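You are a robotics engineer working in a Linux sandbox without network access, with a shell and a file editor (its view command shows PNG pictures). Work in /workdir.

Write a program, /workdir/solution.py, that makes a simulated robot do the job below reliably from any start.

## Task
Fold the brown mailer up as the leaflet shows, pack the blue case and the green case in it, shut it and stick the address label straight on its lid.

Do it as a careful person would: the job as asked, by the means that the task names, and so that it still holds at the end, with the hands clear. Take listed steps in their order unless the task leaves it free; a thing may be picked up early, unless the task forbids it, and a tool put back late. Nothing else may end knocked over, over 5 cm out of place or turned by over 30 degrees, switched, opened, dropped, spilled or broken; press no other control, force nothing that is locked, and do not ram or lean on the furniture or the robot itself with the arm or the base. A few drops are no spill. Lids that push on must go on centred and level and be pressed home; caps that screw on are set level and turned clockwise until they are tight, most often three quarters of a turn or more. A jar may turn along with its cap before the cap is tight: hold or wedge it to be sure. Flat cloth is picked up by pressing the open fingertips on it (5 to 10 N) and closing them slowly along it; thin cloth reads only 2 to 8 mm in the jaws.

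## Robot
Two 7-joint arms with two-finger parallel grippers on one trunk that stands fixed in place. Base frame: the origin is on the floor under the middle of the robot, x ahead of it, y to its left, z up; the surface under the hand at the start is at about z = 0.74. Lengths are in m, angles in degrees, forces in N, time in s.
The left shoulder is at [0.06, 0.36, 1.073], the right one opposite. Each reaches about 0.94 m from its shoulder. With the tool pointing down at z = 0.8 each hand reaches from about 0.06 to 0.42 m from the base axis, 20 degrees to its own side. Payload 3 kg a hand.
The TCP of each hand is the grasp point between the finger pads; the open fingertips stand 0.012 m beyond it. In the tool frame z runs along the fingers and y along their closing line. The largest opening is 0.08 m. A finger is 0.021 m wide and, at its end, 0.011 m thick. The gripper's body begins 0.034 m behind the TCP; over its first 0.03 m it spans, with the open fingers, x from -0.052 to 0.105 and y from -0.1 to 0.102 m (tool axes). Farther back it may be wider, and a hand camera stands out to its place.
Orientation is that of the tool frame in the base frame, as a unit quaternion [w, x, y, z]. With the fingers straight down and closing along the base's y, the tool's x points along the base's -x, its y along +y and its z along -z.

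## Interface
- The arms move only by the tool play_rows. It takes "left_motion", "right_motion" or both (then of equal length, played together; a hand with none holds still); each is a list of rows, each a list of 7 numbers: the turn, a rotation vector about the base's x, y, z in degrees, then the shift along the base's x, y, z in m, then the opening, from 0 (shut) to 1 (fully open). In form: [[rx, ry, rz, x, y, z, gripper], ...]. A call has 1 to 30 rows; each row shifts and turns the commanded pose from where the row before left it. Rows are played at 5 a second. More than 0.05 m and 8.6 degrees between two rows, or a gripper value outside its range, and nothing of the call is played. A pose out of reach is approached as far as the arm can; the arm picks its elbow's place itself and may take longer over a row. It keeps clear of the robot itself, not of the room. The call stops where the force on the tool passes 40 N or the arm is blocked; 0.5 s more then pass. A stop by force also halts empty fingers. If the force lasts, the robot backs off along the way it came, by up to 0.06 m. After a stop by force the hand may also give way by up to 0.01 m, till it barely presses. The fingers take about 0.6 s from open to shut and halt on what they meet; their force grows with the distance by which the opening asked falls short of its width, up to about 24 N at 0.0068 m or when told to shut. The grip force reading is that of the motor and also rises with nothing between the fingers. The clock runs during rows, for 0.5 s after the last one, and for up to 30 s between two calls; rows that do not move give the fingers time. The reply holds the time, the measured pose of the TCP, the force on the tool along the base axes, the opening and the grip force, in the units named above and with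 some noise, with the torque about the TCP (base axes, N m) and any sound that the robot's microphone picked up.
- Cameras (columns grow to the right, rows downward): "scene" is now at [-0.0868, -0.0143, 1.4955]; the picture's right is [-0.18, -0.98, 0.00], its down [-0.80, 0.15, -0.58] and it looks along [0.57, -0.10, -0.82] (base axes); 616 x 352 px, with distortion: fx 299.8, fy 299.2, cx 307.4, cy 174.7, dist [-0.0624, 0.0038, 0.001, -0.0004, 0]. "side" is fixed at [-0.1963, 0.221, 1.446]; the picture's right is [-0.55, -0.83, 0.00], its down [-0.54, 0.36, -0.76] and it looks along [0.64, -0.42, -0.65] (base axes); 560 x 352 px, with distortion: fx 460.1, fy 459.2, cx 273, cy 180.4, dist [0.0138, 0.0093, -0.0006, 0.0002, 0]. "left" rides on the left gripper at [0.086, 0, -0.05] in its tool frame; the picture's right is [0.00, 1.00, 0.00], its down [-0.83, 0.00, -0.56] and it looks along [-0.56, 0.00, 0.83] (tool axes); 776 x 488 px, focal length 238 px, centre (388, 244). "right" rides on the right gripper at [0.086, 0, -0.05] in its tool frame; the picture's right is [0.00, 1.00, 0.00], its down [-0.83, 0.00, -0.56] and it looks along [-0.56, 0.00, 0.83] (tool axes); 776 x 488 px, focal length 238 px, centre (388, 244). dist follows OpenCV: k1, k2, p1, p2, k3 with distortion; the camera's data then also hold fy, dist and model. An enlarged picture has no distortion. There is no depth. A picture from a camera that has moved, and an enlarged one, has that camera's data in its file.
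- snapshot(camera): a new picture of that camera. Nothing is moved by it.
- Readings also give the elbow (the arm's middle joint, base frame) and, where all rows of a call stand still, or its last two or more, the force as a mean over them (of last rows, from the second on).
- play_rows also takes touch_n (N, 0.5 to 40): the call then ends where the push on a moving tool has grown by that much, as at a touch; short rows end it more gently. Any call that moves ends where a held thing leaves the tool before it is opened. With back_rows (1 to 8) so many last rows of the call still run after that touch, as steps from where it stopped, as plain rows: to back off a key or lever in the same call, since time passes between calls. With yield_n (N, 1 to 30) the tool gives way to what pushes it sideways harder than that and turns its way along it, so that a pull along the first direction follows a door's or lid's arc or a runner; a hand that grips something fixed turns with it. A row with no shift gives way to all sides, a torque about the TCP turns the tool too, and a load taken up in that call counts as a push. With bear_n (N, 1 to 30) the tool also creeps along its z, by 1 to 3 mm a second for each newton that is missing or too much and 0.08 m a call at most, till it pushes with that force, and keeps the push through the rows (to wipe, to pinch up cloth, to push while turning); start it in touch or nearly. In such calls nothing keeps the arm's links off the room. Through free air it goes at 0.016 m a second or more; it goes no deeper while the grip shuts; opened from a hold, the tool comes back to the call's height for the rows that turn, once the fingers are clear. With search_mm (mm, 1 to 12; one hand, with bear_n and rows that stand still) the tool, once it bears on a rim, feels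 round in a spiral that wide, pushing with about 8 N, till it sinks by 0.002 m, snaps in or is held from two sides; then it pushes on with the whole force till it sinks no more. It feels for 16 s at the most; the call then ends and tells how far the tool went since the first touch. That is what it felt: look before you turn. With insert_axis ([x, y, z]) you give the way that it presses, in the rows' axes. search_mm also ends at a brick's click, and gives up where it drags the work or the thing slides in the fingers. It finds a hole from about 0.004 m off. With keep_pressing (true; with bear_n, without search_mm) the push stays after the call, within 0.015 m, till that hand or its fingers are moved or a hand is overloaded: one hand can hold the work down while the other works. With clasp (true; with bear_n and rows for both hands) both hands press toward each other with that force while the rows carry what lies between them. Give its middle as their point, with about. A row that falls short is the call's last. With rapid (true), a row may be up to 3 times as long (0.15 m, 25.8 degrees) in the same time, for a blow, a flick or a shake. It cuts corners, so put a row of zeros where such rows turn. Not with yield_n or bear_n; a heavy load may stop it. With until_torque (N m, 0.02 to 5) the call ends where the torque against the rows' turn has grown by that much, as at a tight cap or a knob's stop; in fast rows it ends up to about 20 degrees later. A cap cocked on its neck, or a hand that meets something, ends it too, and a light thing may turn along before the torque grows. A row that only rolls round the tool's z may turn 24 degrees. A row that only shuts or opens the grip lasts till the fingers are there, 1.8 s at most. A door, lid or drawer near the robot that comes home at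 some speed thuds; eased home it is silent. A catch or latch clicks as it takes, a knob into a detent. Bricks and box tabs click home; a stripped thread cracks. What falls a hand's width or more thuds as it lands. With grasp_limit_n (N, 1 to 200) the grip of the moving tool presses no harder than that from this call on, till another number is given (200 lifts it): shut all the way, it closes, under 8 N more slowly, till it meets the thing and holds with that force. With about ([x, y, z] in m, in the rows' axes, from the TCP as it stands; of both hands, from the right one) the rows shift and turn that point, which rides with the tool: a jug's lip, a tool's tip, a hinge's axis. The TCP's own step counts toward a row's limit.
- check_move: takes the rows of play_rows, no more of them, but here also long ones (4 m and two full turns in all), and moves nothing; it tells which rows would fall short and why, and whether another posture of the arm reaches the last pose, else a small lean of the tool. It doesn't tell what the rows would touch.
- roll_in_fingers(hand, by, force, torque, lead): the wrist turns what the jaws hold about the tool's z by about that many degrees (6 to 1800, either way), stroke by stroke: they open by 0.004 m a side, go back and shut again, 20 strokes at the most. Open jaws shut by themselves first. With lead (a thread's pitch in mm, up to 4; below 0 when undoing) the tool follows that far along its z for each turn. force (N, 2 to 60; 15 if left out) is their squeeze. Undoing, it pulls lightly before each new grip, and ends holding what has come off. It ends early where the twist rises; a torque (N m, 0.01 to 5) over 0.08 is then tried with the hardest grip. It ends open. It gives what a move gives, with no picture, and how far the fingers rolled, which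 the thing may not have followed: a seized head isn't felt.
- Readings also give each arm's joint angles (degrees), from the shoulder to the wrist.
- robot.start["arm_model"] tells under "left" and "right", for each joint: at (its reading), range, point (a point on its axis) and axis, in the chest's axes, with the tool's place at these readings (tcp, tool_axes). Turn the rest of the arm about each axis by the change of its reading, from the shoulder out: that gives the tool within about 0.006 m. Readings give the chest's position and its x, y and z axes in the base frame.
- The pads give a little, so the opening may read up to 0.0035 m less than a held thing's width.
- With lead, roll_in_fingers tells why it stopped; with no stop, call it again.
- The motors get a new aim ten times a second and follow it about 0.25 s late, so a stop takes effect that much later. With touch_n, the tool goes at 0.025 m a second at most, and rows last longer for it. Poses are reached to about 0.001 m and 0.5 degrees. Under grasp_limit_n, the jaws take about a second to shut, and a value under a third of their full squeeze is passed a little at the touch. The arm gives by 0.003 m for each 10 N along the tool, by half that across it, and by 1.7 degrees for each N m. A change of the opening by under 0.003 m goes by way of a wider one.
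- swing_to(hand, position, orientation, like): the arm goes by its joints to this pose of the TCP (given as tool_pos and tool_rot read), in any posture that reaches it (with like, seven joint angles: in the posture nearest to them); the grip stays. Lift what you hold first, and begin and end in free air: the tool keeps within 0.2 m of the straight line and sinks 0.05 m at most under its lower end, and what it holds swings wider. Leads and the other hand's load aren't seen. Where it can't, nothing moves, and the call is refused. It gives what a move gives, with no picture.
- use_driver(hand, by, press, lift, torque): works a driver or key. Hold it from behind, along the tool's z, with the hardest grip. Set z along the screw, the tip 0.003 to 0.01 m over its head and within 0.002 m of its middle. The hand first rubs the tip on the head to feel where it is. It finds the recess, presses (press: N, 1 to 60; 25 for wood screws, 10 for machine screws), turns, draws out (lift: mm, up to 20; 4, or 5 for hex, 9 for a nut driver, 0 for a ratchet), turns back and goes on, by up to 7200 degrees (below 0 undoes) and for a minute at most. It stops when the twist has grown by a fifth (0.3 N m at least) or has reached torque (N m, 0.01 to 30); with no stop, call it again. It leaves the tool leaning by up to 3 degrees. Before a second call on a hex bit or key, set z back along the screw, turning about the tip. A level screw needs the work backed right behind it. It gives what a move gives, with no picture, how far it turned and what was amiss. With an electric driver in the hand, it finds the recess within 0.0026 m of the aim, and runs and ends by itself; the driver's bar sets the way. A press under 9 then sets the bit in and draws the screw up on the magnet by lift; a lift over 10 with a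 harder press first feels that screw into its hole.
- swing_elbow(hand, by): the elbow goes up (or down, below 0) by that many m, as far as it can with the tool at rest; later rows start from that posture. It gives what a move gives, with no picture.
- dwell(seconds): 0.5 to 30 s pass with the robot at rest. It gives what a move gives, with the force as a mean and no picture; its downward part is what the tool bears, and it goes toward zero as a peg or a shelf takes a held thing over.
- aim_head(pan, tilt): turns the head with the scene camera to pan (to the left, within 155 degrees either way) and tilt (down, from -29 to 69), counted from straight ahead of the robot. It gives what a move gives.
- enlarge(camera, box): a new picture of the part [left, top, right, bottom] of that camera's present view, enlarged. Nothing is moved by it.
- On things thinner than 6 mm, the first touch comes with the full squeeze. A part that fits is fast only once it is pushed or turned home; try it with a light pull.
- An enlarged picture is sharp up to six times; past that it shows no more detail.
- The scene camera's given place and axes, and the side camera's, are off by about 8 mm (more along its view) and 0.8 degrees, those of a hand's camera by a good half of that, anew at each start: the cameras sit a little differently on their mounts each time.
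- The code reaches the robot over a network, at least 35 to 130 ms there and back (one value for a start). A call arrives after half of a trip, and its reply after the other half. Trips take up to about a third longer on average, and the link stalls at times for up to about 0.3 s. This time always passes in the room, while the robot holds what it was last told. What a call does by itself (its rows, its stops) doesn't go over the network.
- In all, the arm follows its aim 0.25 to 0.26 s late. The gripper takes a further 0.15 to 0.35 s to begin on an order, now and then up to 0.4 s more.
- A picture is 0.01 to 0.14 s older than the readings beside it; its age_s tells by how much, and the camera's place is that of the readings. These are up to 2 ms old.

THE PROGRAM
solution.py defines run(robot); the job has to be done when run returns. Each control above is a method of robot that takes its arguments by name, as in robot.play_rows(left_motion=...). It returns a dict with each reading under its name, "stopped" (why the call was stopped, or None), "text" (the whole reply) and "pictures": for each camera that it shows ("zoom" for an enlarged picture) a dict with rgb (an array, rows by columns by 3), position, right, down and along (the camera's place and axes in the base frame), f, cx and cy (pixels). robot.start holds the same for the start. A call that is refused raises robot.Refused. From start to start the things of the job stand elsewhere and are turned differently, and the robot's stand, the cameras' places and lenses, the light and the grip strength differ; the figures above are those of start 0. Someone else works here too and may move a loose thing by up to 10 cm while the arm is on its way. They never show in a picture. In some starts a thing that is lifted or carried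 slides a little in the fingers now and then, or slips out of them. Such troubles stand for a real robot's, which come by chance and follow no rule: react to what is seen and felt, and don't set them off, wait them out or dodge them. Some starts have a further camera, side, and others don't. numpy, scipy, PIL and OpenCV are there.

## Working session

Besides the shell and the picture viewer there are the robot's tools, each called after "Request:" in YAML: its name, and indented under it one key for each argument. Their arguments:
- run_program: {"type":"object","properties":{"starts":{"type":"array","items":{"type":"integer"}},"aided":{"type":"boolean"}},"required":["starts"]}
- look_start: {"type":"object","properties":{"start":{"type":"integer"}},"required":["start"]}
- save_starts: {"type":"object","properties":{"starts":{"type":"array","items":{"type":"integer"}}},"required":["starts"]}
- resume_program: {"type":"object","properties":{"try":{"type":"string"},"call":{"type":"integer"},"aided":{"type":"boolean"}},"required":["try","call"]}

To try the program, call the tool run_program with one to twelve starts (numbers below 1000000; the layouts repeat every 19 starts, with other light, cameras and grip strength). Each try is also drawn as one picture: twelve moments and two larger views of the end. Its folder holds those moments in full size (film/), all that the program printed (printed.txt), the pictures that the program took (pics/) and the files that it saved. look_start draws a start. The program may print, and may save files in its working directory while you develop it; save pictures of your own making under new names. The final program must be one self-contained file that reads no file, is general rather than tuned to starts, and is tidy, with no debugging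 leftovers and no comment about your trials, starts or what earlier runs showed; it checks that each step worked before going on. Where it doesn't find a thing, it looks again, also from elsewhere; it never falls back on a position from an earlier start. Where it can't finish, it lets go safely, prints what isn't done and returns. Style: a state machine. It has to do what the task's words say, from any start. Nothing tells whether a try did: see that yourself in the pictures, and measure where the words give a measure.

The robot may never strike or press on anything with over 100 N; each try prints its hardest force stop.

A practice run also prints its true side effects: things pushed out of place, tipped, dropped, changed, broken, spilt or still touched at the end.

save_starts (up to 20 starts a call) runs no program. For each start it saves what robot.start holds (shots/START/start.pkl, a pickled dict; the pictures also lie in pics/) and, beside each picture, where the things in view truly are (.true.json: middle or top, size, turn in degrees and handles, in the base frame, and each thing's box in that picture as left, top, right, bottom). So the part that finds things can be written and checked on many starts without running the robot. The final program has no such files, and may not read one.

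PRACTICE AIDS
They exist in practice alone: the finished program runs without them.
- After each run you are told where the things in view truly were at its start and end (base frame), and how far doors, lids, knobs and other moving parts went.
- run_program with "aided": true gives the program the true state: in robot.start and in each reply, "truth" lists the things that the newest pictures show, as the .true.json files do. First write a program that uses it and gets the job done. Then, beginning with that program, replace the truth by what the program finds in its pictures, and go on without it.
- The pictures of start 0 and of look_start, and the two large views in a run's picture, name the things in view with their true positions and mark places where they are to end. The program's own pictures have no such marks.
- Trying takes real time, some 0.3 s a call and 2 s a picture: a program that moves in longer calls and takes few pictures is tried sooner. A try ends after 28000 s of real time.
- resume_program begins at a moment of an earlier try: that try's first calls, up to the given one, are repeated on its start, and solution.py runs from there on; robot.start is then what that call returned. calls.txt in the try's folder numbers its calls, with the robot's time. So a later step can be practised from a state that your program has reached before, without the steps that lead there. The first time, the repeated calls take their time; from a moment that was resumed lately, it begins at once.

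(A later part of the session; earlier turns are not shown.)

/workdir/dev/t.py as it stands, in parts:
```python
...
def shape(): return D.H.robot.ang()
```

View /tmp/m1.png

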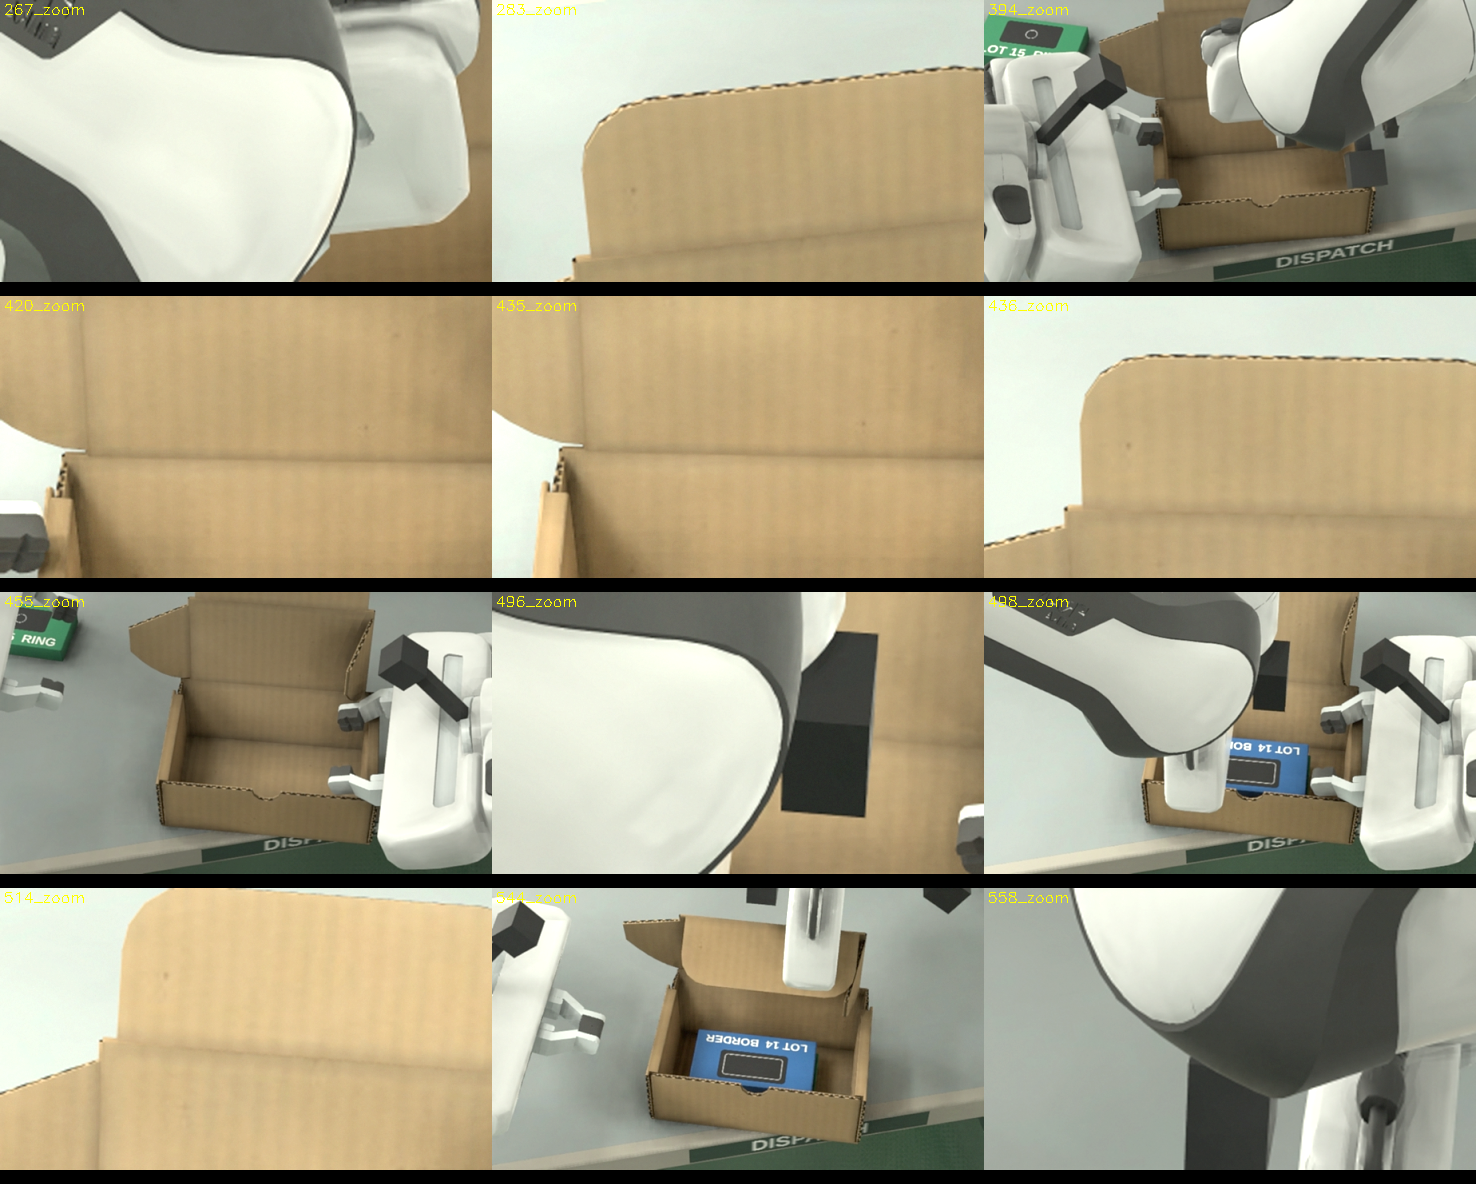

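```bash
cd /workdir; python - <<'E'
import cv2,numpy as np
fs=['000_right','000_left','015_right','034_right','047_right','069_left','099_right','119_right','133_right','166_left','187_left','258_left']
ims=[cv2.resize(cv2.imread('runs/048_start8/pics/%s.png'%f),None,fx=.64,fy=.64,interpolation=cv2.INTER_AREA) for f in fs]
for i,f in zip(ims,fs): cv2.putText(i,f,(3,14),0,.5,(0,255,255),1)
cv2.imwrite('/tmp/m.png',np.vstack([np.hstack(ims[i:i+3]) for i in range(0,12,3)]))
E
python - <<'E'
import json,glob,pickle
for s in range(19):
    T={}
    for f in glob.glob(f'/workdir/shots/{s}/pics/*.true.json'):
        for t in json.load(open(f))['things']:
            if not t['name'].startswith('brown mailer '): T[t['name']+str(t.get('centre'))]=t
    st=pickle.load(open(f'/workdir/shots/{s}/start.pkl','rb'))
    print(s,list(st['pictures']),st['head pan, tilt'],st['pictures']['scene']['rgb'].shape,round(st['pictures']['scene']['f']),[(t['name'],t.get('centre'),t.get('yaw')) for t in T.values() if 'goal' not in t['name']])
E
```

```text
0 ['scene', 'right', 'left', 'side'] [-10.5, 54.6] (352, 616, 3) 300 [('brown mailer', [0.468, -0.281, 0.742], 6.0), ('case', [0.357, 0.013, 0.748], -111.0), ('case', [0.529, 0.172, 0.748], -144.0), ('address label', [0.456, -0.49, 0.815], -77.0), ('label feeder', [0.505, -0.479, 0.777], -77.0)]
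1 ['scene', 'right', 'left', 'side'] [-8.7, 49.0] (352, 616, 3) 274 [('brown mailer', [0.569, -0.164, 0.742], 41.0), ('case', [0.456, 0.173, 0.748], 89.0), ('case', [0.718, 0.19, 0.748], 48.0), ('address label', [0.675, -0.398, 0.815], -103.0), ('label feeder', [0.724, -0.409, 0.777], -103.0), ('guide pin', [0.49, 0.365, 0.792], -90.0), ('guide pin', [0.54, 0.365, 0.792], -90.0)]
2 ['scene', 'right', 'left', 'side'] [-7.7, 51.6] (352, 616, 3) 258 [('brown mailer', [0.56, -0.1, 0.742], -161.0), ('case', [0.498, 0.273, 0.748], 46.0), ('case', [0.46, 0.135, 0.748], 155.0), ('address label', [0.571, -0.422, 0.815], -104.0), ('guide pin', [0.49, 0.365, 0.792], -90.0), ('small black plate', [0.605, 0.375, 0.76], -90.0), ('guide pin', [0.44, 0.365, 0.792], -90.0), ('label feeder', [0.619, -0.434, 0.777], -104.0), ('ribbed rest', [0.605, 0.415, 0.748], -90.0), ('pin block', [0.465, 0.365, 0.752], -90.0)]
3 ['scene', 'right', 'left', 'side'] [-8.9, 50.7] (352, 616, 3) 319 [('brown mailer', [0.594, -0.087, 0.742], 84.0), ('case', [0.479, 0.205, 0.748], 64.0), ('case', [0.621, 0.231, 0.748], -119.0), ('address label', [0.498, -0.437, 0.815], -54.0), ('label feeder', [0.538, -0.407, 0.777], -54.0), ('small black plate', [0.555, 0.375, 0.76], -90.0), ('guide pin', [0.44, 0.365, 0.792], -90.0)]
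4 ['scene', 'right', 'left', 'side'] [2.8, 57.4] (352, 616, 3) 301 [('brown mailer', [0.342, -0.054, 0.741], -113.0), ('case', [0.504, 0.095, 0.748], 81.0), ('case', [0.417, 0.22, 0.748], -35.0), ('address label', [0.513, -0.339, 0.815], -90.0), ('label feeder', [0.563, -0.339, 0.777], -90.0), ('leaflet', [0.777, -0.147, 0.873], -93.0)]
5 ['scene', 'right', 'left', 'side'] [-18.2, 53.1] (352, 616, 3) 251 [('brown mailer', [0.398, -0.176, 0.741], -92.0), ('case', [0.599, 0.186, 0.748], -107.0), ('case', [0.582, 0.045, 0.748], 56.0), ('address label', [0.416, -0.479, 0.815], -68.0), ('label feeder', [0.463, -0.461, 0.777], -68.0)]
6 ['scene', 'right', 'left', 'side'] [-3.2, 44.0] (352, 616, 3) 292 [('brown mailer', [0.631, -0.062, 0.742], -117.0), ('case', [0.731, 0.275, 0.748], 156.0), ('case', [0.781, 0.133, 0.748], -16.0), ('address label', [0.797, -0.39, 0.815], -119.0), ('guide pin', [0.59, 0.365, 0.792], -90.0), ('guide pin', [0.64, 0.365, 0.792], -90.0), ('pin block', [0.615, 0.365, 0.752], -90.0)]
7 ['scene', 'right', 'left', 'side'] [-11.7, 48.6] (352, 616, 3) 314 [('brown mailer', [0.716, -0.092, 0.742], 100.0), ('case', [0.451, 0.064, 0.748], -42.0), ('case', [0.566, 0.12, 0.748], 94.0), ('address label', [0.434, -0.477, 0.815], -69.0), ('guide pin', [0.49, 0.315, 0.792], -90.0), ('guide pin', [0.44, 0.315, 0.792], -90.0), ('label feeder', [0.48, -0.459, 0.777], -69.0), ('pin block', [0.465, 0.315, 0.752], -90.0), ('small black plate', [0.605, 0.325, 0.76], -90.0)]
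8 ['scene', 'right', 'left', 'side'] [-10.5, 46.9] (352, 616, 3) 262 [('brown mailer', [0.528, -0.121, 0.741], -104.0), ('case', [0.734, 0.2, 0.748], 80.0), ('case', [0.669, 0.064, 0.748], -111.0), ('address label', [0.65, -0.473, 0.815], -63.0), ('guide pin', [0.54, 0.315, 0.792], -90.0), ('small black plate', [0.655, 0.325, 0.76], -90.0), ('guide pin', [0.49, 0.315, 0.792], -90.0), ('pin block', [0.515, 0.315, 0.752], -90.0)]
9 ['scene', 'right', 'left', 'side'] [-15.6, 53.2] (352, 616, 3) 305 [('brown mailer', [0.452, -0.288, 0.742], 23.0), ('case', [0.349, 0.041, 0.748], -102.0), ('case', [0.536, 0.036, 0.748], -21.0), ('address label', [0.549, -0.439, 0.815], -118.0), ('label feeder', [0.593, -0.462, 0.777], -118.0)]
10 ['scene', 'right', 'left', 'side'] [-4.9, 46.7] (352, 616, 3) 297 [('brown mailer', [0.54, -0.098, 0.742], -105.0), ('case', [0.68, 0.104, 0.748], 70.0), ('case', [0.767, 0.226, 0.748], -29.0), ('address label', [0.64, -0.358, 0.815], -119.0), ('guide pin', [0.54, 0.365, 0.792], -90.0), ('guide pin', [0.49, 0.365, 0.792], -90.0), ('pin block', [0.515, 0.365, 0.752], -90.0), ('small black plate', [0.655, 0.375, 0.76], -90.0)]
11 ['scene', 'right', 'left', 'side'] [-8.3, 48.6] (352, 616, 3) 312 [('brown mailer', [0.574, -0.162, 0.742], -42.0), ('case', [0.523, 0.212, 0.748], -62.0), ('case', [0.684, 0.151, 0.748], 144.0), ('address label', [0.561, -0.444, 0.815], -69.0), ('guide pin', [0.49, 0.365, 0.792], -90.0), ('guide pin', [0.54, 0.365, 0.792], -90.0), ('label feeder', [0.608, -0.426, 0.777], -69.0), ('pin block', [0.515, 0.365, 0.752], -90.0)]
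12 ['scene', 'right', 'left', 'side'] [-5.1, 47.6] (352, 616, 3) 302 [('brown mailer', [0.627, -0.158, 0.742], -30.0), ('case', [0.696, 0.238, 0.748], -43.0), ('case', [0.522, 0.068, 0.748], -137.0), ('address label', [0.625, -0.434, 0.815], -60.0), ('guide pin', [0.54, 0.365, 0.792], -90.0), ('small black plate', [0.655, 0.375, 0.76], -90.0), ('guide pin', [0.49, 0.365, 0.792], -90.0), ('label feeder', [0.668, -0.409, 0.777], -60.0), ('leaflet', [0.928, 0.002, 0.873], -78.0)]
13 ['scene', 'right', 'left', 'side'] [-14.0, 48.3] (352, 616, 3) 290 [('brown mailer', [0.671, -0.094, 0.742], 155.0), ('case', [0.522, 0.176, 0.748], 105.0), ('case', [0.772, 0.157, 0.748], -65.0), ('address label', [0.661, -0.47, 0.815], -90.0), ('guide pin', [0.59, 0.315, 0.792], -90.0), ('guide pin', [0.54, 0.315, 0.792], -90.0), ('label feeder', [0.711, -0.47, 0.777], -90.0), ('small black plate', [0.705, 0.325, 0.76], -90.0), ('pin block', [0.565, 0.315, 0.752], -90.0)]
14 ['scene', 'right', 'left', 'side'] [-18.4, 53.8] (352, 616, 3) 300 [('brown mailer', [0.484, -0.229, 0.742], -41.0), ('case', [0.378, 0.09, 0.748], -46.0), ('case', [0.495, 0.079, 0.748], -124.0), ('address label', [0.551, -0.466, 0.815], -80.0), ('label feeder', [0.601, -0.457, 0.777], -80.0), ('leaflet', [0.781, -0.055, 0.873], -76.0)]
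15 ['scene', 'right', 'left', 'side'] [-17.3, 50.6] (352, 616, 3) 261 [('brown mailer', [0.49, -0.317, 0.742], 85.0), ('case', [0.452, 0.128, 0.748], 87.0), ('case', [0.404, -0.038, 0.748], 136.0), ('address label', [0.603, -0.527, 0.815], -79.0), ('label feeder', [0.652, -0.517, 0.777], -79.0)]
16 ['scene', 'right', 'left', 'side'] [-1.8, 48.3] (352, 616, 3) 250 [('brown mailer', [0.612, -0.153, 0.742], -59.0), ('case', [0.623, 0.162, 0.748], -140.0), ('case', [0.512, 0.279, 0.748], 19.0), ('address label', [0.496, -0.402, 0.815], -59.0), ('label feeder', [0.539, -0.377, 0.777], -59.0), ('guide pin', [0.54, 0.365, 0.792], -90.0), ('small black plate', [0.655, 0.375, 0.76], -90.0)]
17 ['scene', 'right', 'left', 'side'] [-11.8, 50.3] (352, 616, 3) 290 [('brown mailer', [0.595, -0.063, 0.742], 46.0), ('case', [0.544, 0.209, 0.748], 46.0), ('case', [0.714, 0.157, 0.748], -170.0), ('address label', [0.515, -0.418, 0.815], -84.0), ('guide pin', [0.54, 0.365, 0.792], -90.0), ('label feeder', [0.565, -0.413, 0.777], -84.0), ('guide pin', [0.49, 0.365, 0.792], -90.0)]
18 ['scene', 'right', 'left', 'side'] [-14.7, 48.9] (352, 616, 3) 297 [('brown mailer', [0.506, -0.101, 0.742], -84.0), ('case', [0.502, 0.146, 0.748], 5.0), ('case', [0.658, 0.142, 0.748], 80.0), ('address label', [0.629, -0.439, 0.815], -58.0), ('guide pin', [0.54, 0.365, 0.792], -90.0), ('guide pin', [0.49, 0.365, 0.792], -90.0), ('label feeder', [0.672, -0.413, 0.777], -58.0), ('small black plate', [0.655, 0.375, 0.76], -90.0)]
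```

View /tmp/m.png

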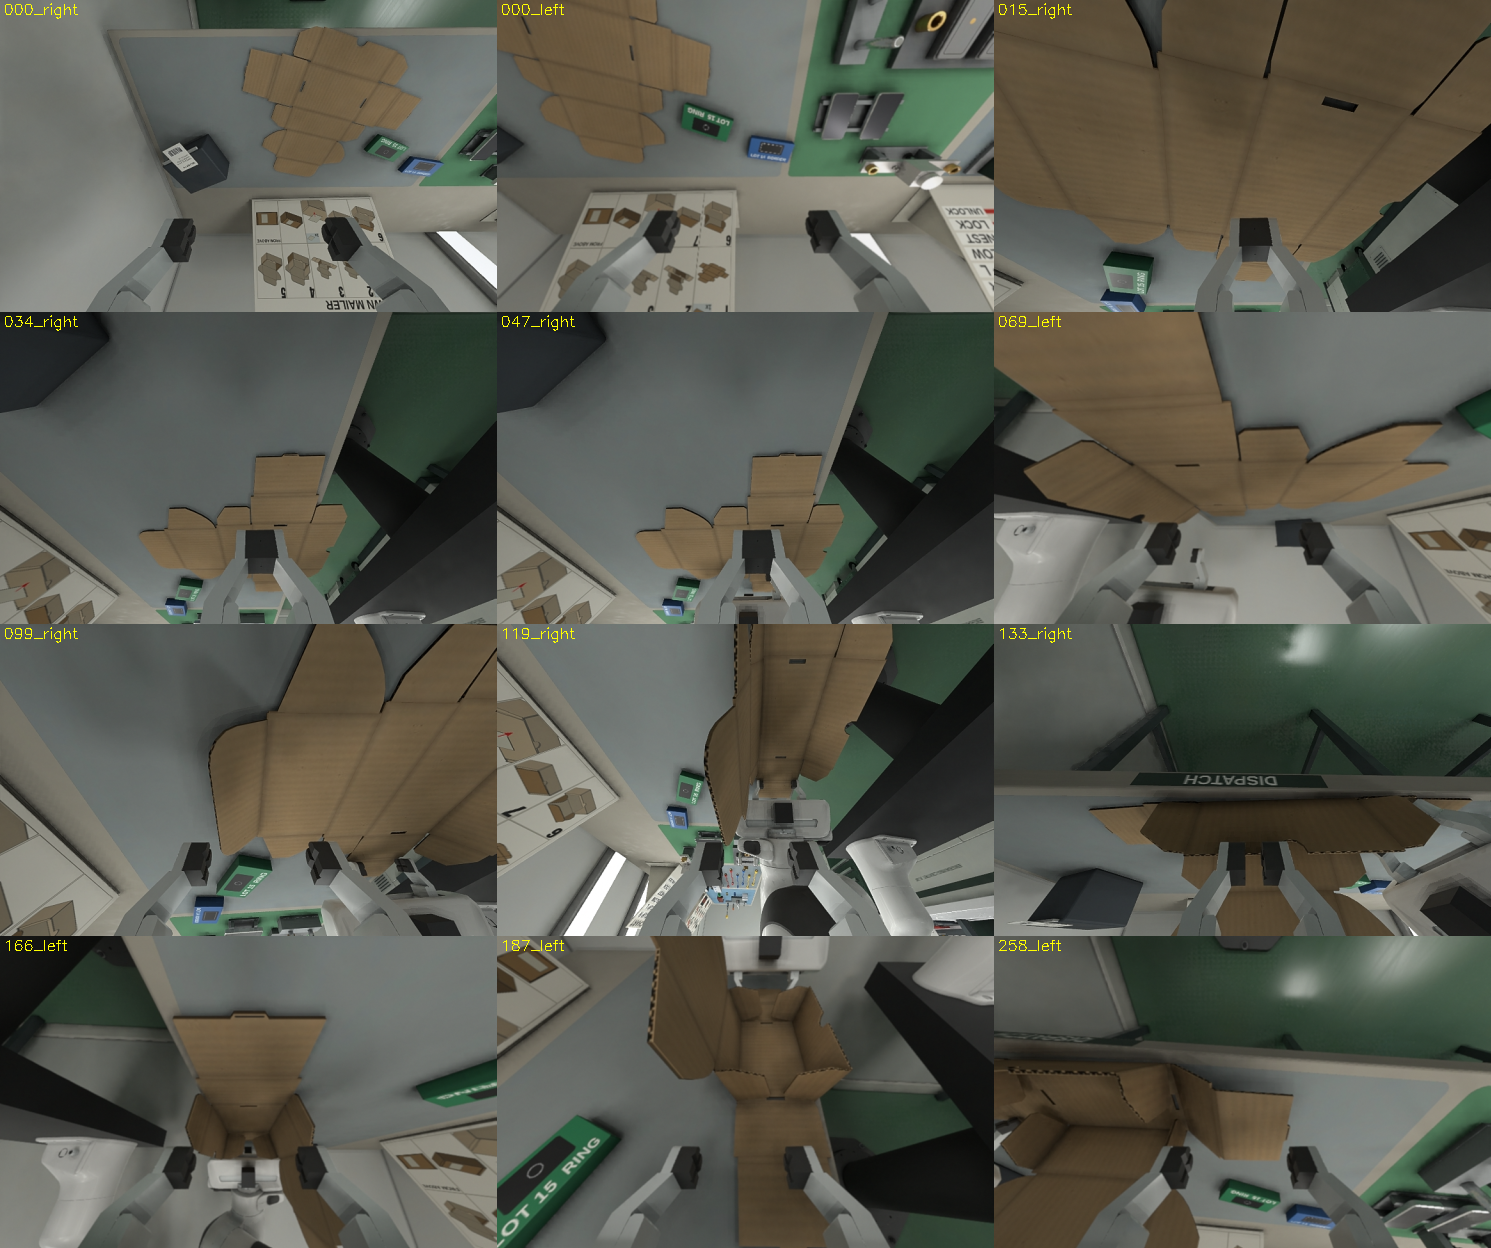

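```bash
cd /workdir; python - <<'E'
import cv2,numpy as np,json,pickle,glob
ims=[]
for s in (0,3,4,7,9,16,17,14):
    st=pickle.load(open(f'shots/{s}/start.pkl','rb'))
    T=[t for f in glob.glob(f'shots/{s}/pics/*.true.json') for t in json.load(open(f))['things'] if t['name']=='address label'][0]
    if s==0: print(T,[t for f in glob.glob(f'shots/{s}/pics/*.true.json') for t in json.load(open(f))['things'] if 'feeder' in t['name']][0], json.load(open(f'shots/{s}/pics/000_scene.true.json')).keys())
    c=st['pictures']['right']; d=np.array(T['centre'])+[.03,0,-.02]-c['position']; z=d@c['along']; u=c['f']*(d@c['right'])/z+c['cx']; v=c['f']*(d@c['down'])/z+c['cy']
    w=int(c['f']*.11/z); im=cv2.getRectSubPix(c['rgb'][...,::-1].copy(),(2*w,2*w),(u,v)); ims.append(cv2.resize(im,(380,380),interpolation=cv2.INTER_CUBIC))
cv2.imwrite('/tmp/m.png',np.vstack([np.hstack(ims[:4]),np.hstack(ims[4:])]))
E
grep -l -i "label\|feeder" dev/e*.py; ls runs/00[2-6]*/pics | head -60
```

```text
{'name': 'address label', 'centre': [0.456, -0.49, 0.815], 'size': [0.05, 0.066, 0.0], 'yaw': -77.0, 'tilt': 0, 'foot_top_z': [0.815, 0.816], 'box': [349, 116, 383, 135]} {'name': 'label feeder', 'centre': [0.505, -0.479, 0.777], 'size': [0.12, 0.118, 0.075], 'yaw': -77.0, 'tilt': 0, 'foot_top_z': [0.74, 0.815], 'box': [315, 102, 381, 161]} dict_keys(['time_s', 'things'])
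runs/002_start4/pics:
000_left.json
000_left.png
000_right.json
000_right.png
000_scene.json
000_scene.png
000_side.json
000_side.png
002_zoom.json
002_zoom.png
003_zoom.json
003_zoom.png
004_zoom.json
004_zoom.png
005_zoom.json
005_zoom.png
006_zoom.json
006_zoom.png
007_zoom.json
007_zoom.png
008_left.json
008_left.png

runs/003_start18/pics:
000_left.json
000_left.png
000_right.json
000_right.png
000_scene.json
000_scene.png
000_side.json
000_side.png
001_zoom.json
001_zoom.png
004_zoom.json
004_zoom.png
005_zoom.json
005_zoom.png
008_zoom.json
008_zoom.png
010_zoom.json
010_zoom.png
011_zoom.json
011_zoom.png
014_zoom.json
014_zoom.png
015_zoom.json
015_zoom.png
016_right.json
016_right.png

runs/004_start18/pics:
000_left.json
000_left.png
000_right.json
000_right.png
000_scene.json
000_scene.png
000_side.json
```

View /tmp/m.png

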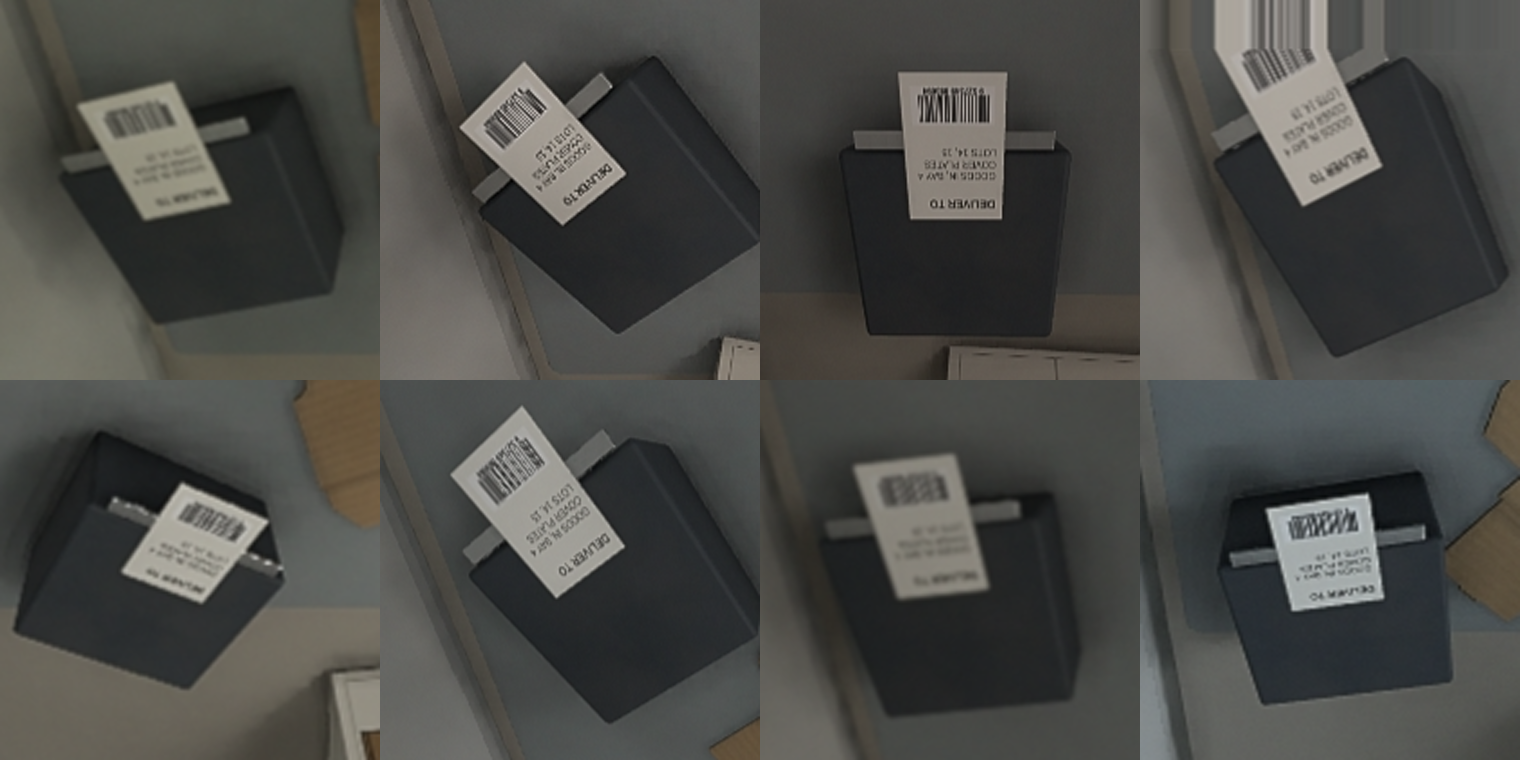

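```bash
cd /workdir; python - <<'E'
import cv2,numpy as np,pickle
ims=[]
for s in (15,8,4,7):
    st=pickle.load(open(f'shots/{s}/start.pkl','rb'))
    ims.append(np.hstack([cv2.resize(st['pictures'][c]['rgb'][...,::-1],(int(st['pictures'][c]['rgb'].shape[1]*330/st['pictures'][c]['rgb'].shape[0]),330)) for c in ('scene','right','side')]))
w=min(i.shape[1] for i in ims)
cv2.imwrite('/tmp/m.png',np.vstack([i[:,:w] for i in ims]))
E
cat dev/lay.py dev/t.py dev/stub.py
```

```text
import json,glob,numpy as np
EDGE=[.25,.40,.33,.33,.20,.28,.50,.36,.39,.24,.40,.42,.41,.46,.27,.29,.40,.42,.39]
def things(k):
    T={}
    for f in glob.glob('/workdir/shots/%d/pics/*.true.json'%k):
        for t in json.load(open(f))['things']:
            c=t.get('centre') or t.get('middle') or t.get('top'); T[(t['name'],round(c[0],2),round(c[1],2))]=dict(t,c=c)
    return list(T.values())
if __name__=='__main__':
  for k in np.argsort(EDGE):
    T=things(k); g=lambda n:[t for t in T if t['name']==n]
    f=g('label feeder'); m=g('brown mailer'); s='%2d edge %.2f'%(k,EDGE[k])
    for n in('label feeder','address label','brown mailer','case'): s+=' %s '%n[:5]+' '.join('(%.2f %.2f %4.0f)'%(*t['c'][:2],t['yaw']) for t in g(n))
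    s+=' pin '+' '.join('(%.2f %.2f)'%tuple(t['c'][:2]) for t in g('guide pin'))
    print(s)
"""harness: exec library + mock; call setup(...)"""
import sys; sys.path.insert(0,'/workdir/dev')
from mock import Mock
exec(''.join(open('/workdir/dev/'+f).read() for f in('core.py','kin.py','fold.py','dbg.py')))
QUIET=[False]
def note(what,hand=None,look=False):
    if look and not QUIET[0]: D.H.robot.log(what)
def setup(err=(0,0,0),zerr=0,**kw):
    r=Mock(c=(.5,0),yaw=-90,edge=.2,**kw); D.T={}; D.H=Hands(r); D.F=Folder(D.H); D.err=err; D.zerr=zerr; return r,D.H,D.F
def here(side=1):
    S=locate(); return Site(S.point((D.err[0],D.err[1],D.zerr)),S.yaw+D.err[2],side)
def par(f,jobs):
    import multiprocessing as mp,io,contextlib
    global _w
    def _w(j):
        o=io.StringIO()
        with contextlib.redirect_stdout(o):
            try: f(*j)
            except Trouble as e: print('TROUBLE',e); D.H.robot.log('x')
        return '%s %s'%(j,o.getvalue())
    with mp.Pool(2) as p:
        for s in p.imap(_w,jobs): print(s,end='',flush=True)

import io,contextlib,re
def boxed(err=(0,0,0),packed=False,cases=(),now={},**sets):
    S=dict(fw=74,bw=72,lid=8,tuck=-8,rfe=88,lfe=88,rbe=88,lbe=88,row=47,low=47,rwt=47,lwt=47,riw=58,liw=58); S.update(sets)
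    r,H,F=setup(err,sets=S,now=dict(fw=84,row=89.5,low=89.5,rwt=90,lwt=90,riw=90.5,liw=90.5,**now),cases=[(.504,0,.7512,-90),(.504,0,.7674,-90)] if packed else cases)
    log=r.log
    def short(t):
        o=io.StringIO()
        with contextlib.redirect_stdout(o): log(t)
        print(re.sub(r' ([lr]([fb]e|ow|wt|iw))=\S+|latch','',o.getvalue()),end='')
    r.log=short; return r,H,F
def shape(): return D.H.robot.ang()
import pickle,json,runpy,sys,numpy as np,io,contextlib,ast
from scipy.spatial.transform import Rotation as Rot
class R:
    class Refused(Exception): pass
    def __init__(s,n=8):
        s.start=pickle.load(open(f'/workdir/shots/{n}/start.pkl','rb')); T=s.start['truth']=json.load(open(f'/workdir/shots/{n}/pics/000_scene.true.json'))['things']
        s.start['arm_model']=ast.literal_eval(open('/workdir/runs/002_start4/printed.txt').read().split('\n')[1])
        T+=[dict(name='brown mailer '+k,now=20.) for k in('front wall','tuck flap','left inner wall','right inner wall')]
        s.s=dict(s.start); s.s['text']=''; s.s['stopped']=None; s.n=0
    def play_rows(s,**k):
        s.n+=1; s.s=dict(s.s)
        for h in('left','right'):
            rows=k.get(h+'_motion',[]); assert len(rows)<=30
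            for r in rows:
                assert np.linalg.norm(r[:3])<=8.6 and np.linalg.norm(r[3:6])<=0.05 and 0<=r[6]<=1,r
                s.s[h+'_tool_pos']=np.array(s.s[h+'_tool_pos'])+r[3:6]; q=s.s[h+'_tool_rot']
                q=(Rot.from_rotvec(r[:3],degrees=True)*Rot.from_quat([*q[1:],q[0]])).as_quat(); s.s[h+'_tool_rot']=[q[3],*q[:3]]; s.s[h+'_gripper_width']=r[6]*.08
        return s.s
    def enlarge(s,**k): return dict(s.s,pictures={'zoom':s.start['pictures']['scene']})
    def __getattr__(s,n): return lambda **k:s.s
r=R(); o=io.StringIO()
with contextlib.redirect_stdout(o): runpy.run_path('/workdir/solution.py')['run'](r)
print('stub ok',r.n,[l[:100] for l in o.getvalue().split('\n') if 'TROUBLE' in l])
```

View /tmp/m.png

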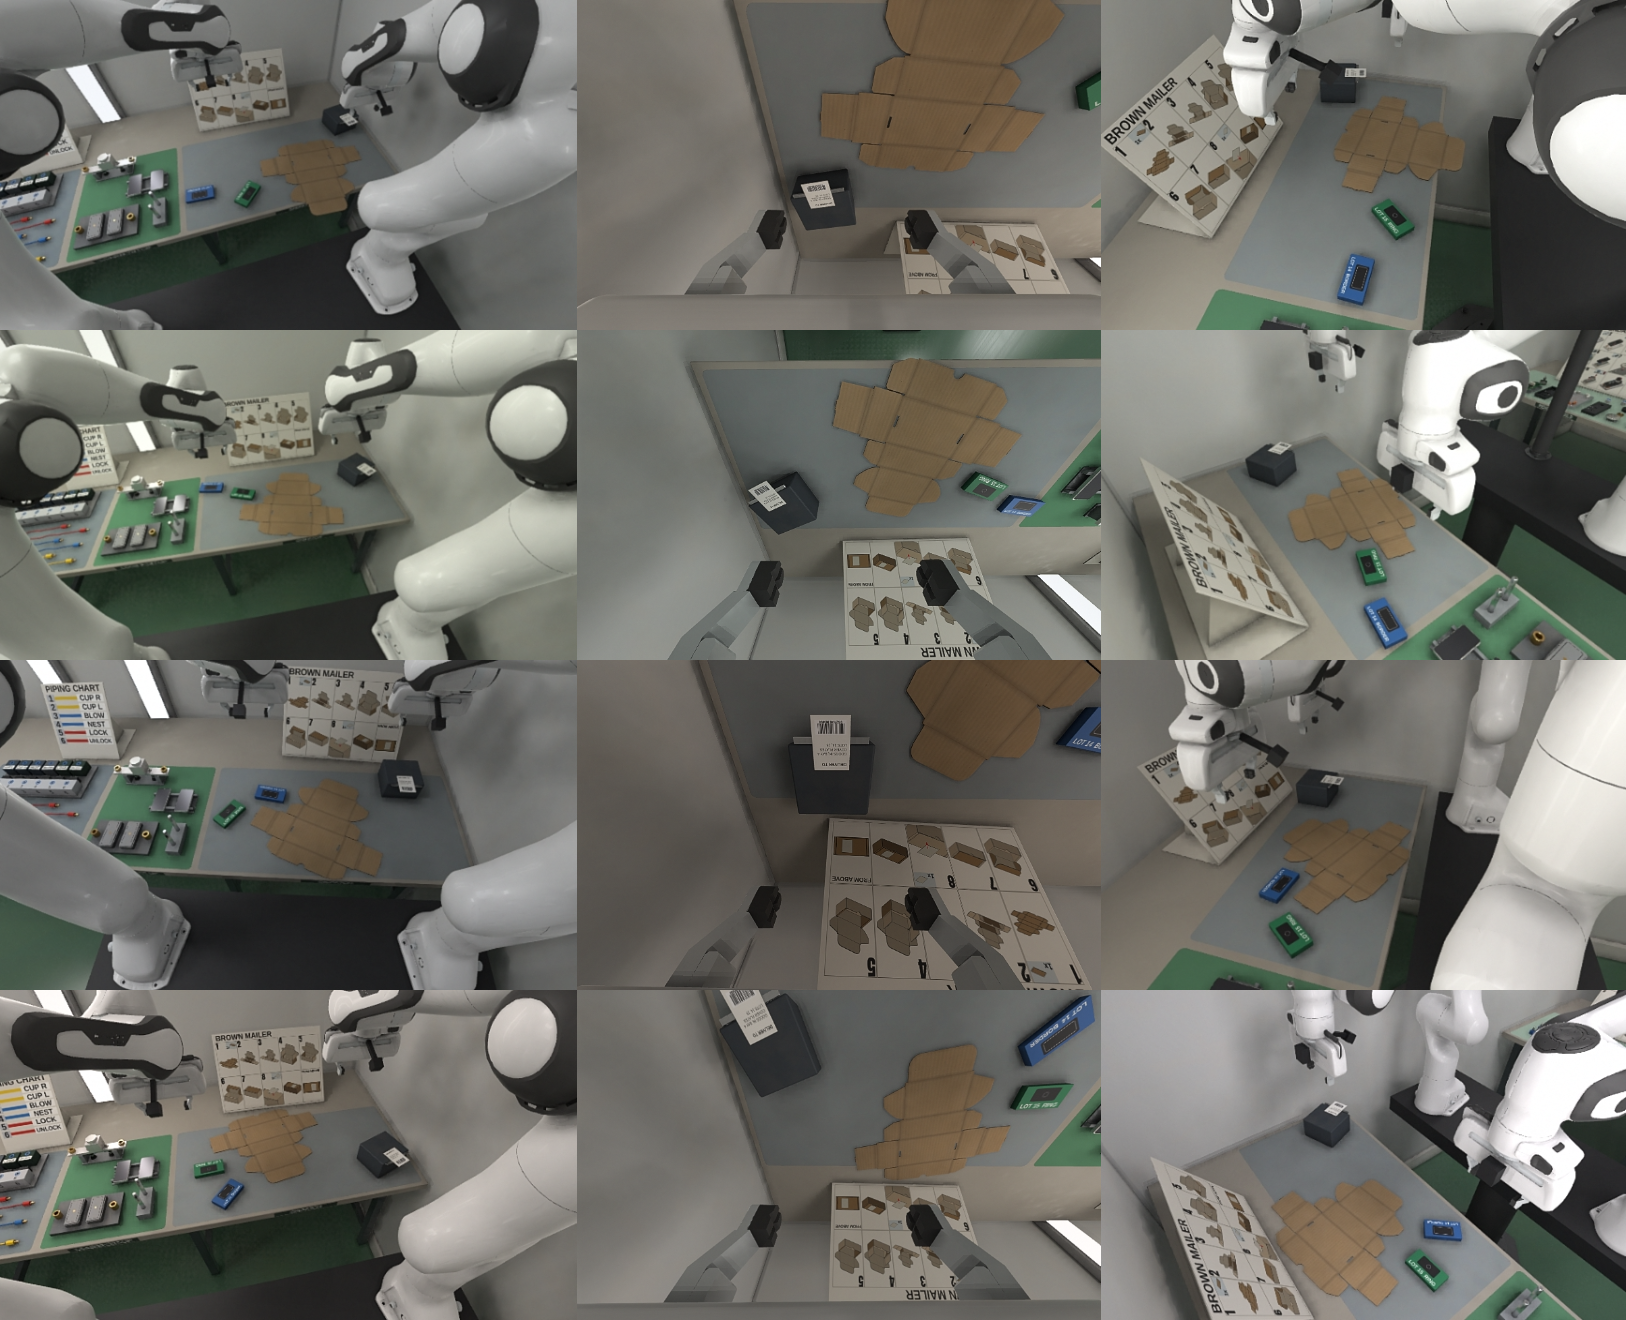

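```bash
mkdir -p /workdir/dev/p && cd /workdir/dev/p && cat > o1.py <<'E'
import cv2,numpy as np,pickle,json,glob
def proj(c,P):
    d=P-np.array(c['position']); z=d@c['along']; x=d@c['right']/z; y=d@c['down']/z
    if 'dist' in c and c['dist'] is not None:
        k1,k2,p1,p2,k3=c['dist']; r=x*x+y*y; g=1+k1*r+k2*r*r+k3*r**3; x,y=x*g+2*p1*x*y+p2*(r+2*x*x),y*g+p1*(r+2*y*y)+2*p2*x*y
    u=c['f']*x+c['cx']; v=c.get('fy',c['f'])*y+c['cy']; u[z<.01]=-9; return u.astype('f4'),v.astype('f4')
X,Y=np.meshgrid(np.arange(1.05,.1,-.004),np.arange(.45,-.7,-.004),indexing='ij'); P=np.dstack([X,Y,X*0+.74])
rows=[]
import sys
for s in eval(sys.argv[1]):
    st=pickle.load(open(f'/workdir/shots/{s}/start.pkl','rb')); ims=[]
    for k in('scene','right','left'):
        c=st['pictures'][k]; im=cv2.remap(c['rgb'],*proj(c,P),cv2.INTER_LINEAR); f=cv2.GaussianBlur(im,(0,0),.7).astype('f4')+4
        ch=np.log(f[...,0]/f[...,2]); ch=cv2.applyColorMap(np.clip(128+ch*400,0,255).astype('u1'),cv2.COLORMAP_JET)
        im=np.clip(im[...,::-1]*(220/np.percentile(im,97)),0,255).astype('u1'); cv2.putText(im,str(s),(3,14),0,.5,(0,255,255),1); ims+=[im,ch]
    rows.append(np.hstack(ims))
cv2.imwrite('/tmp/m.png',np.vstack(rows)); print(st['pictures']['scene'].keys())
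E
python o1.py "range(0,6)"
```

```text
dict_keys(['position', 'right', 'down', 'along', 'f', 'cx', 'cy', 'fy', 'dist', 'model', 'age_s', 'rgb'])
```

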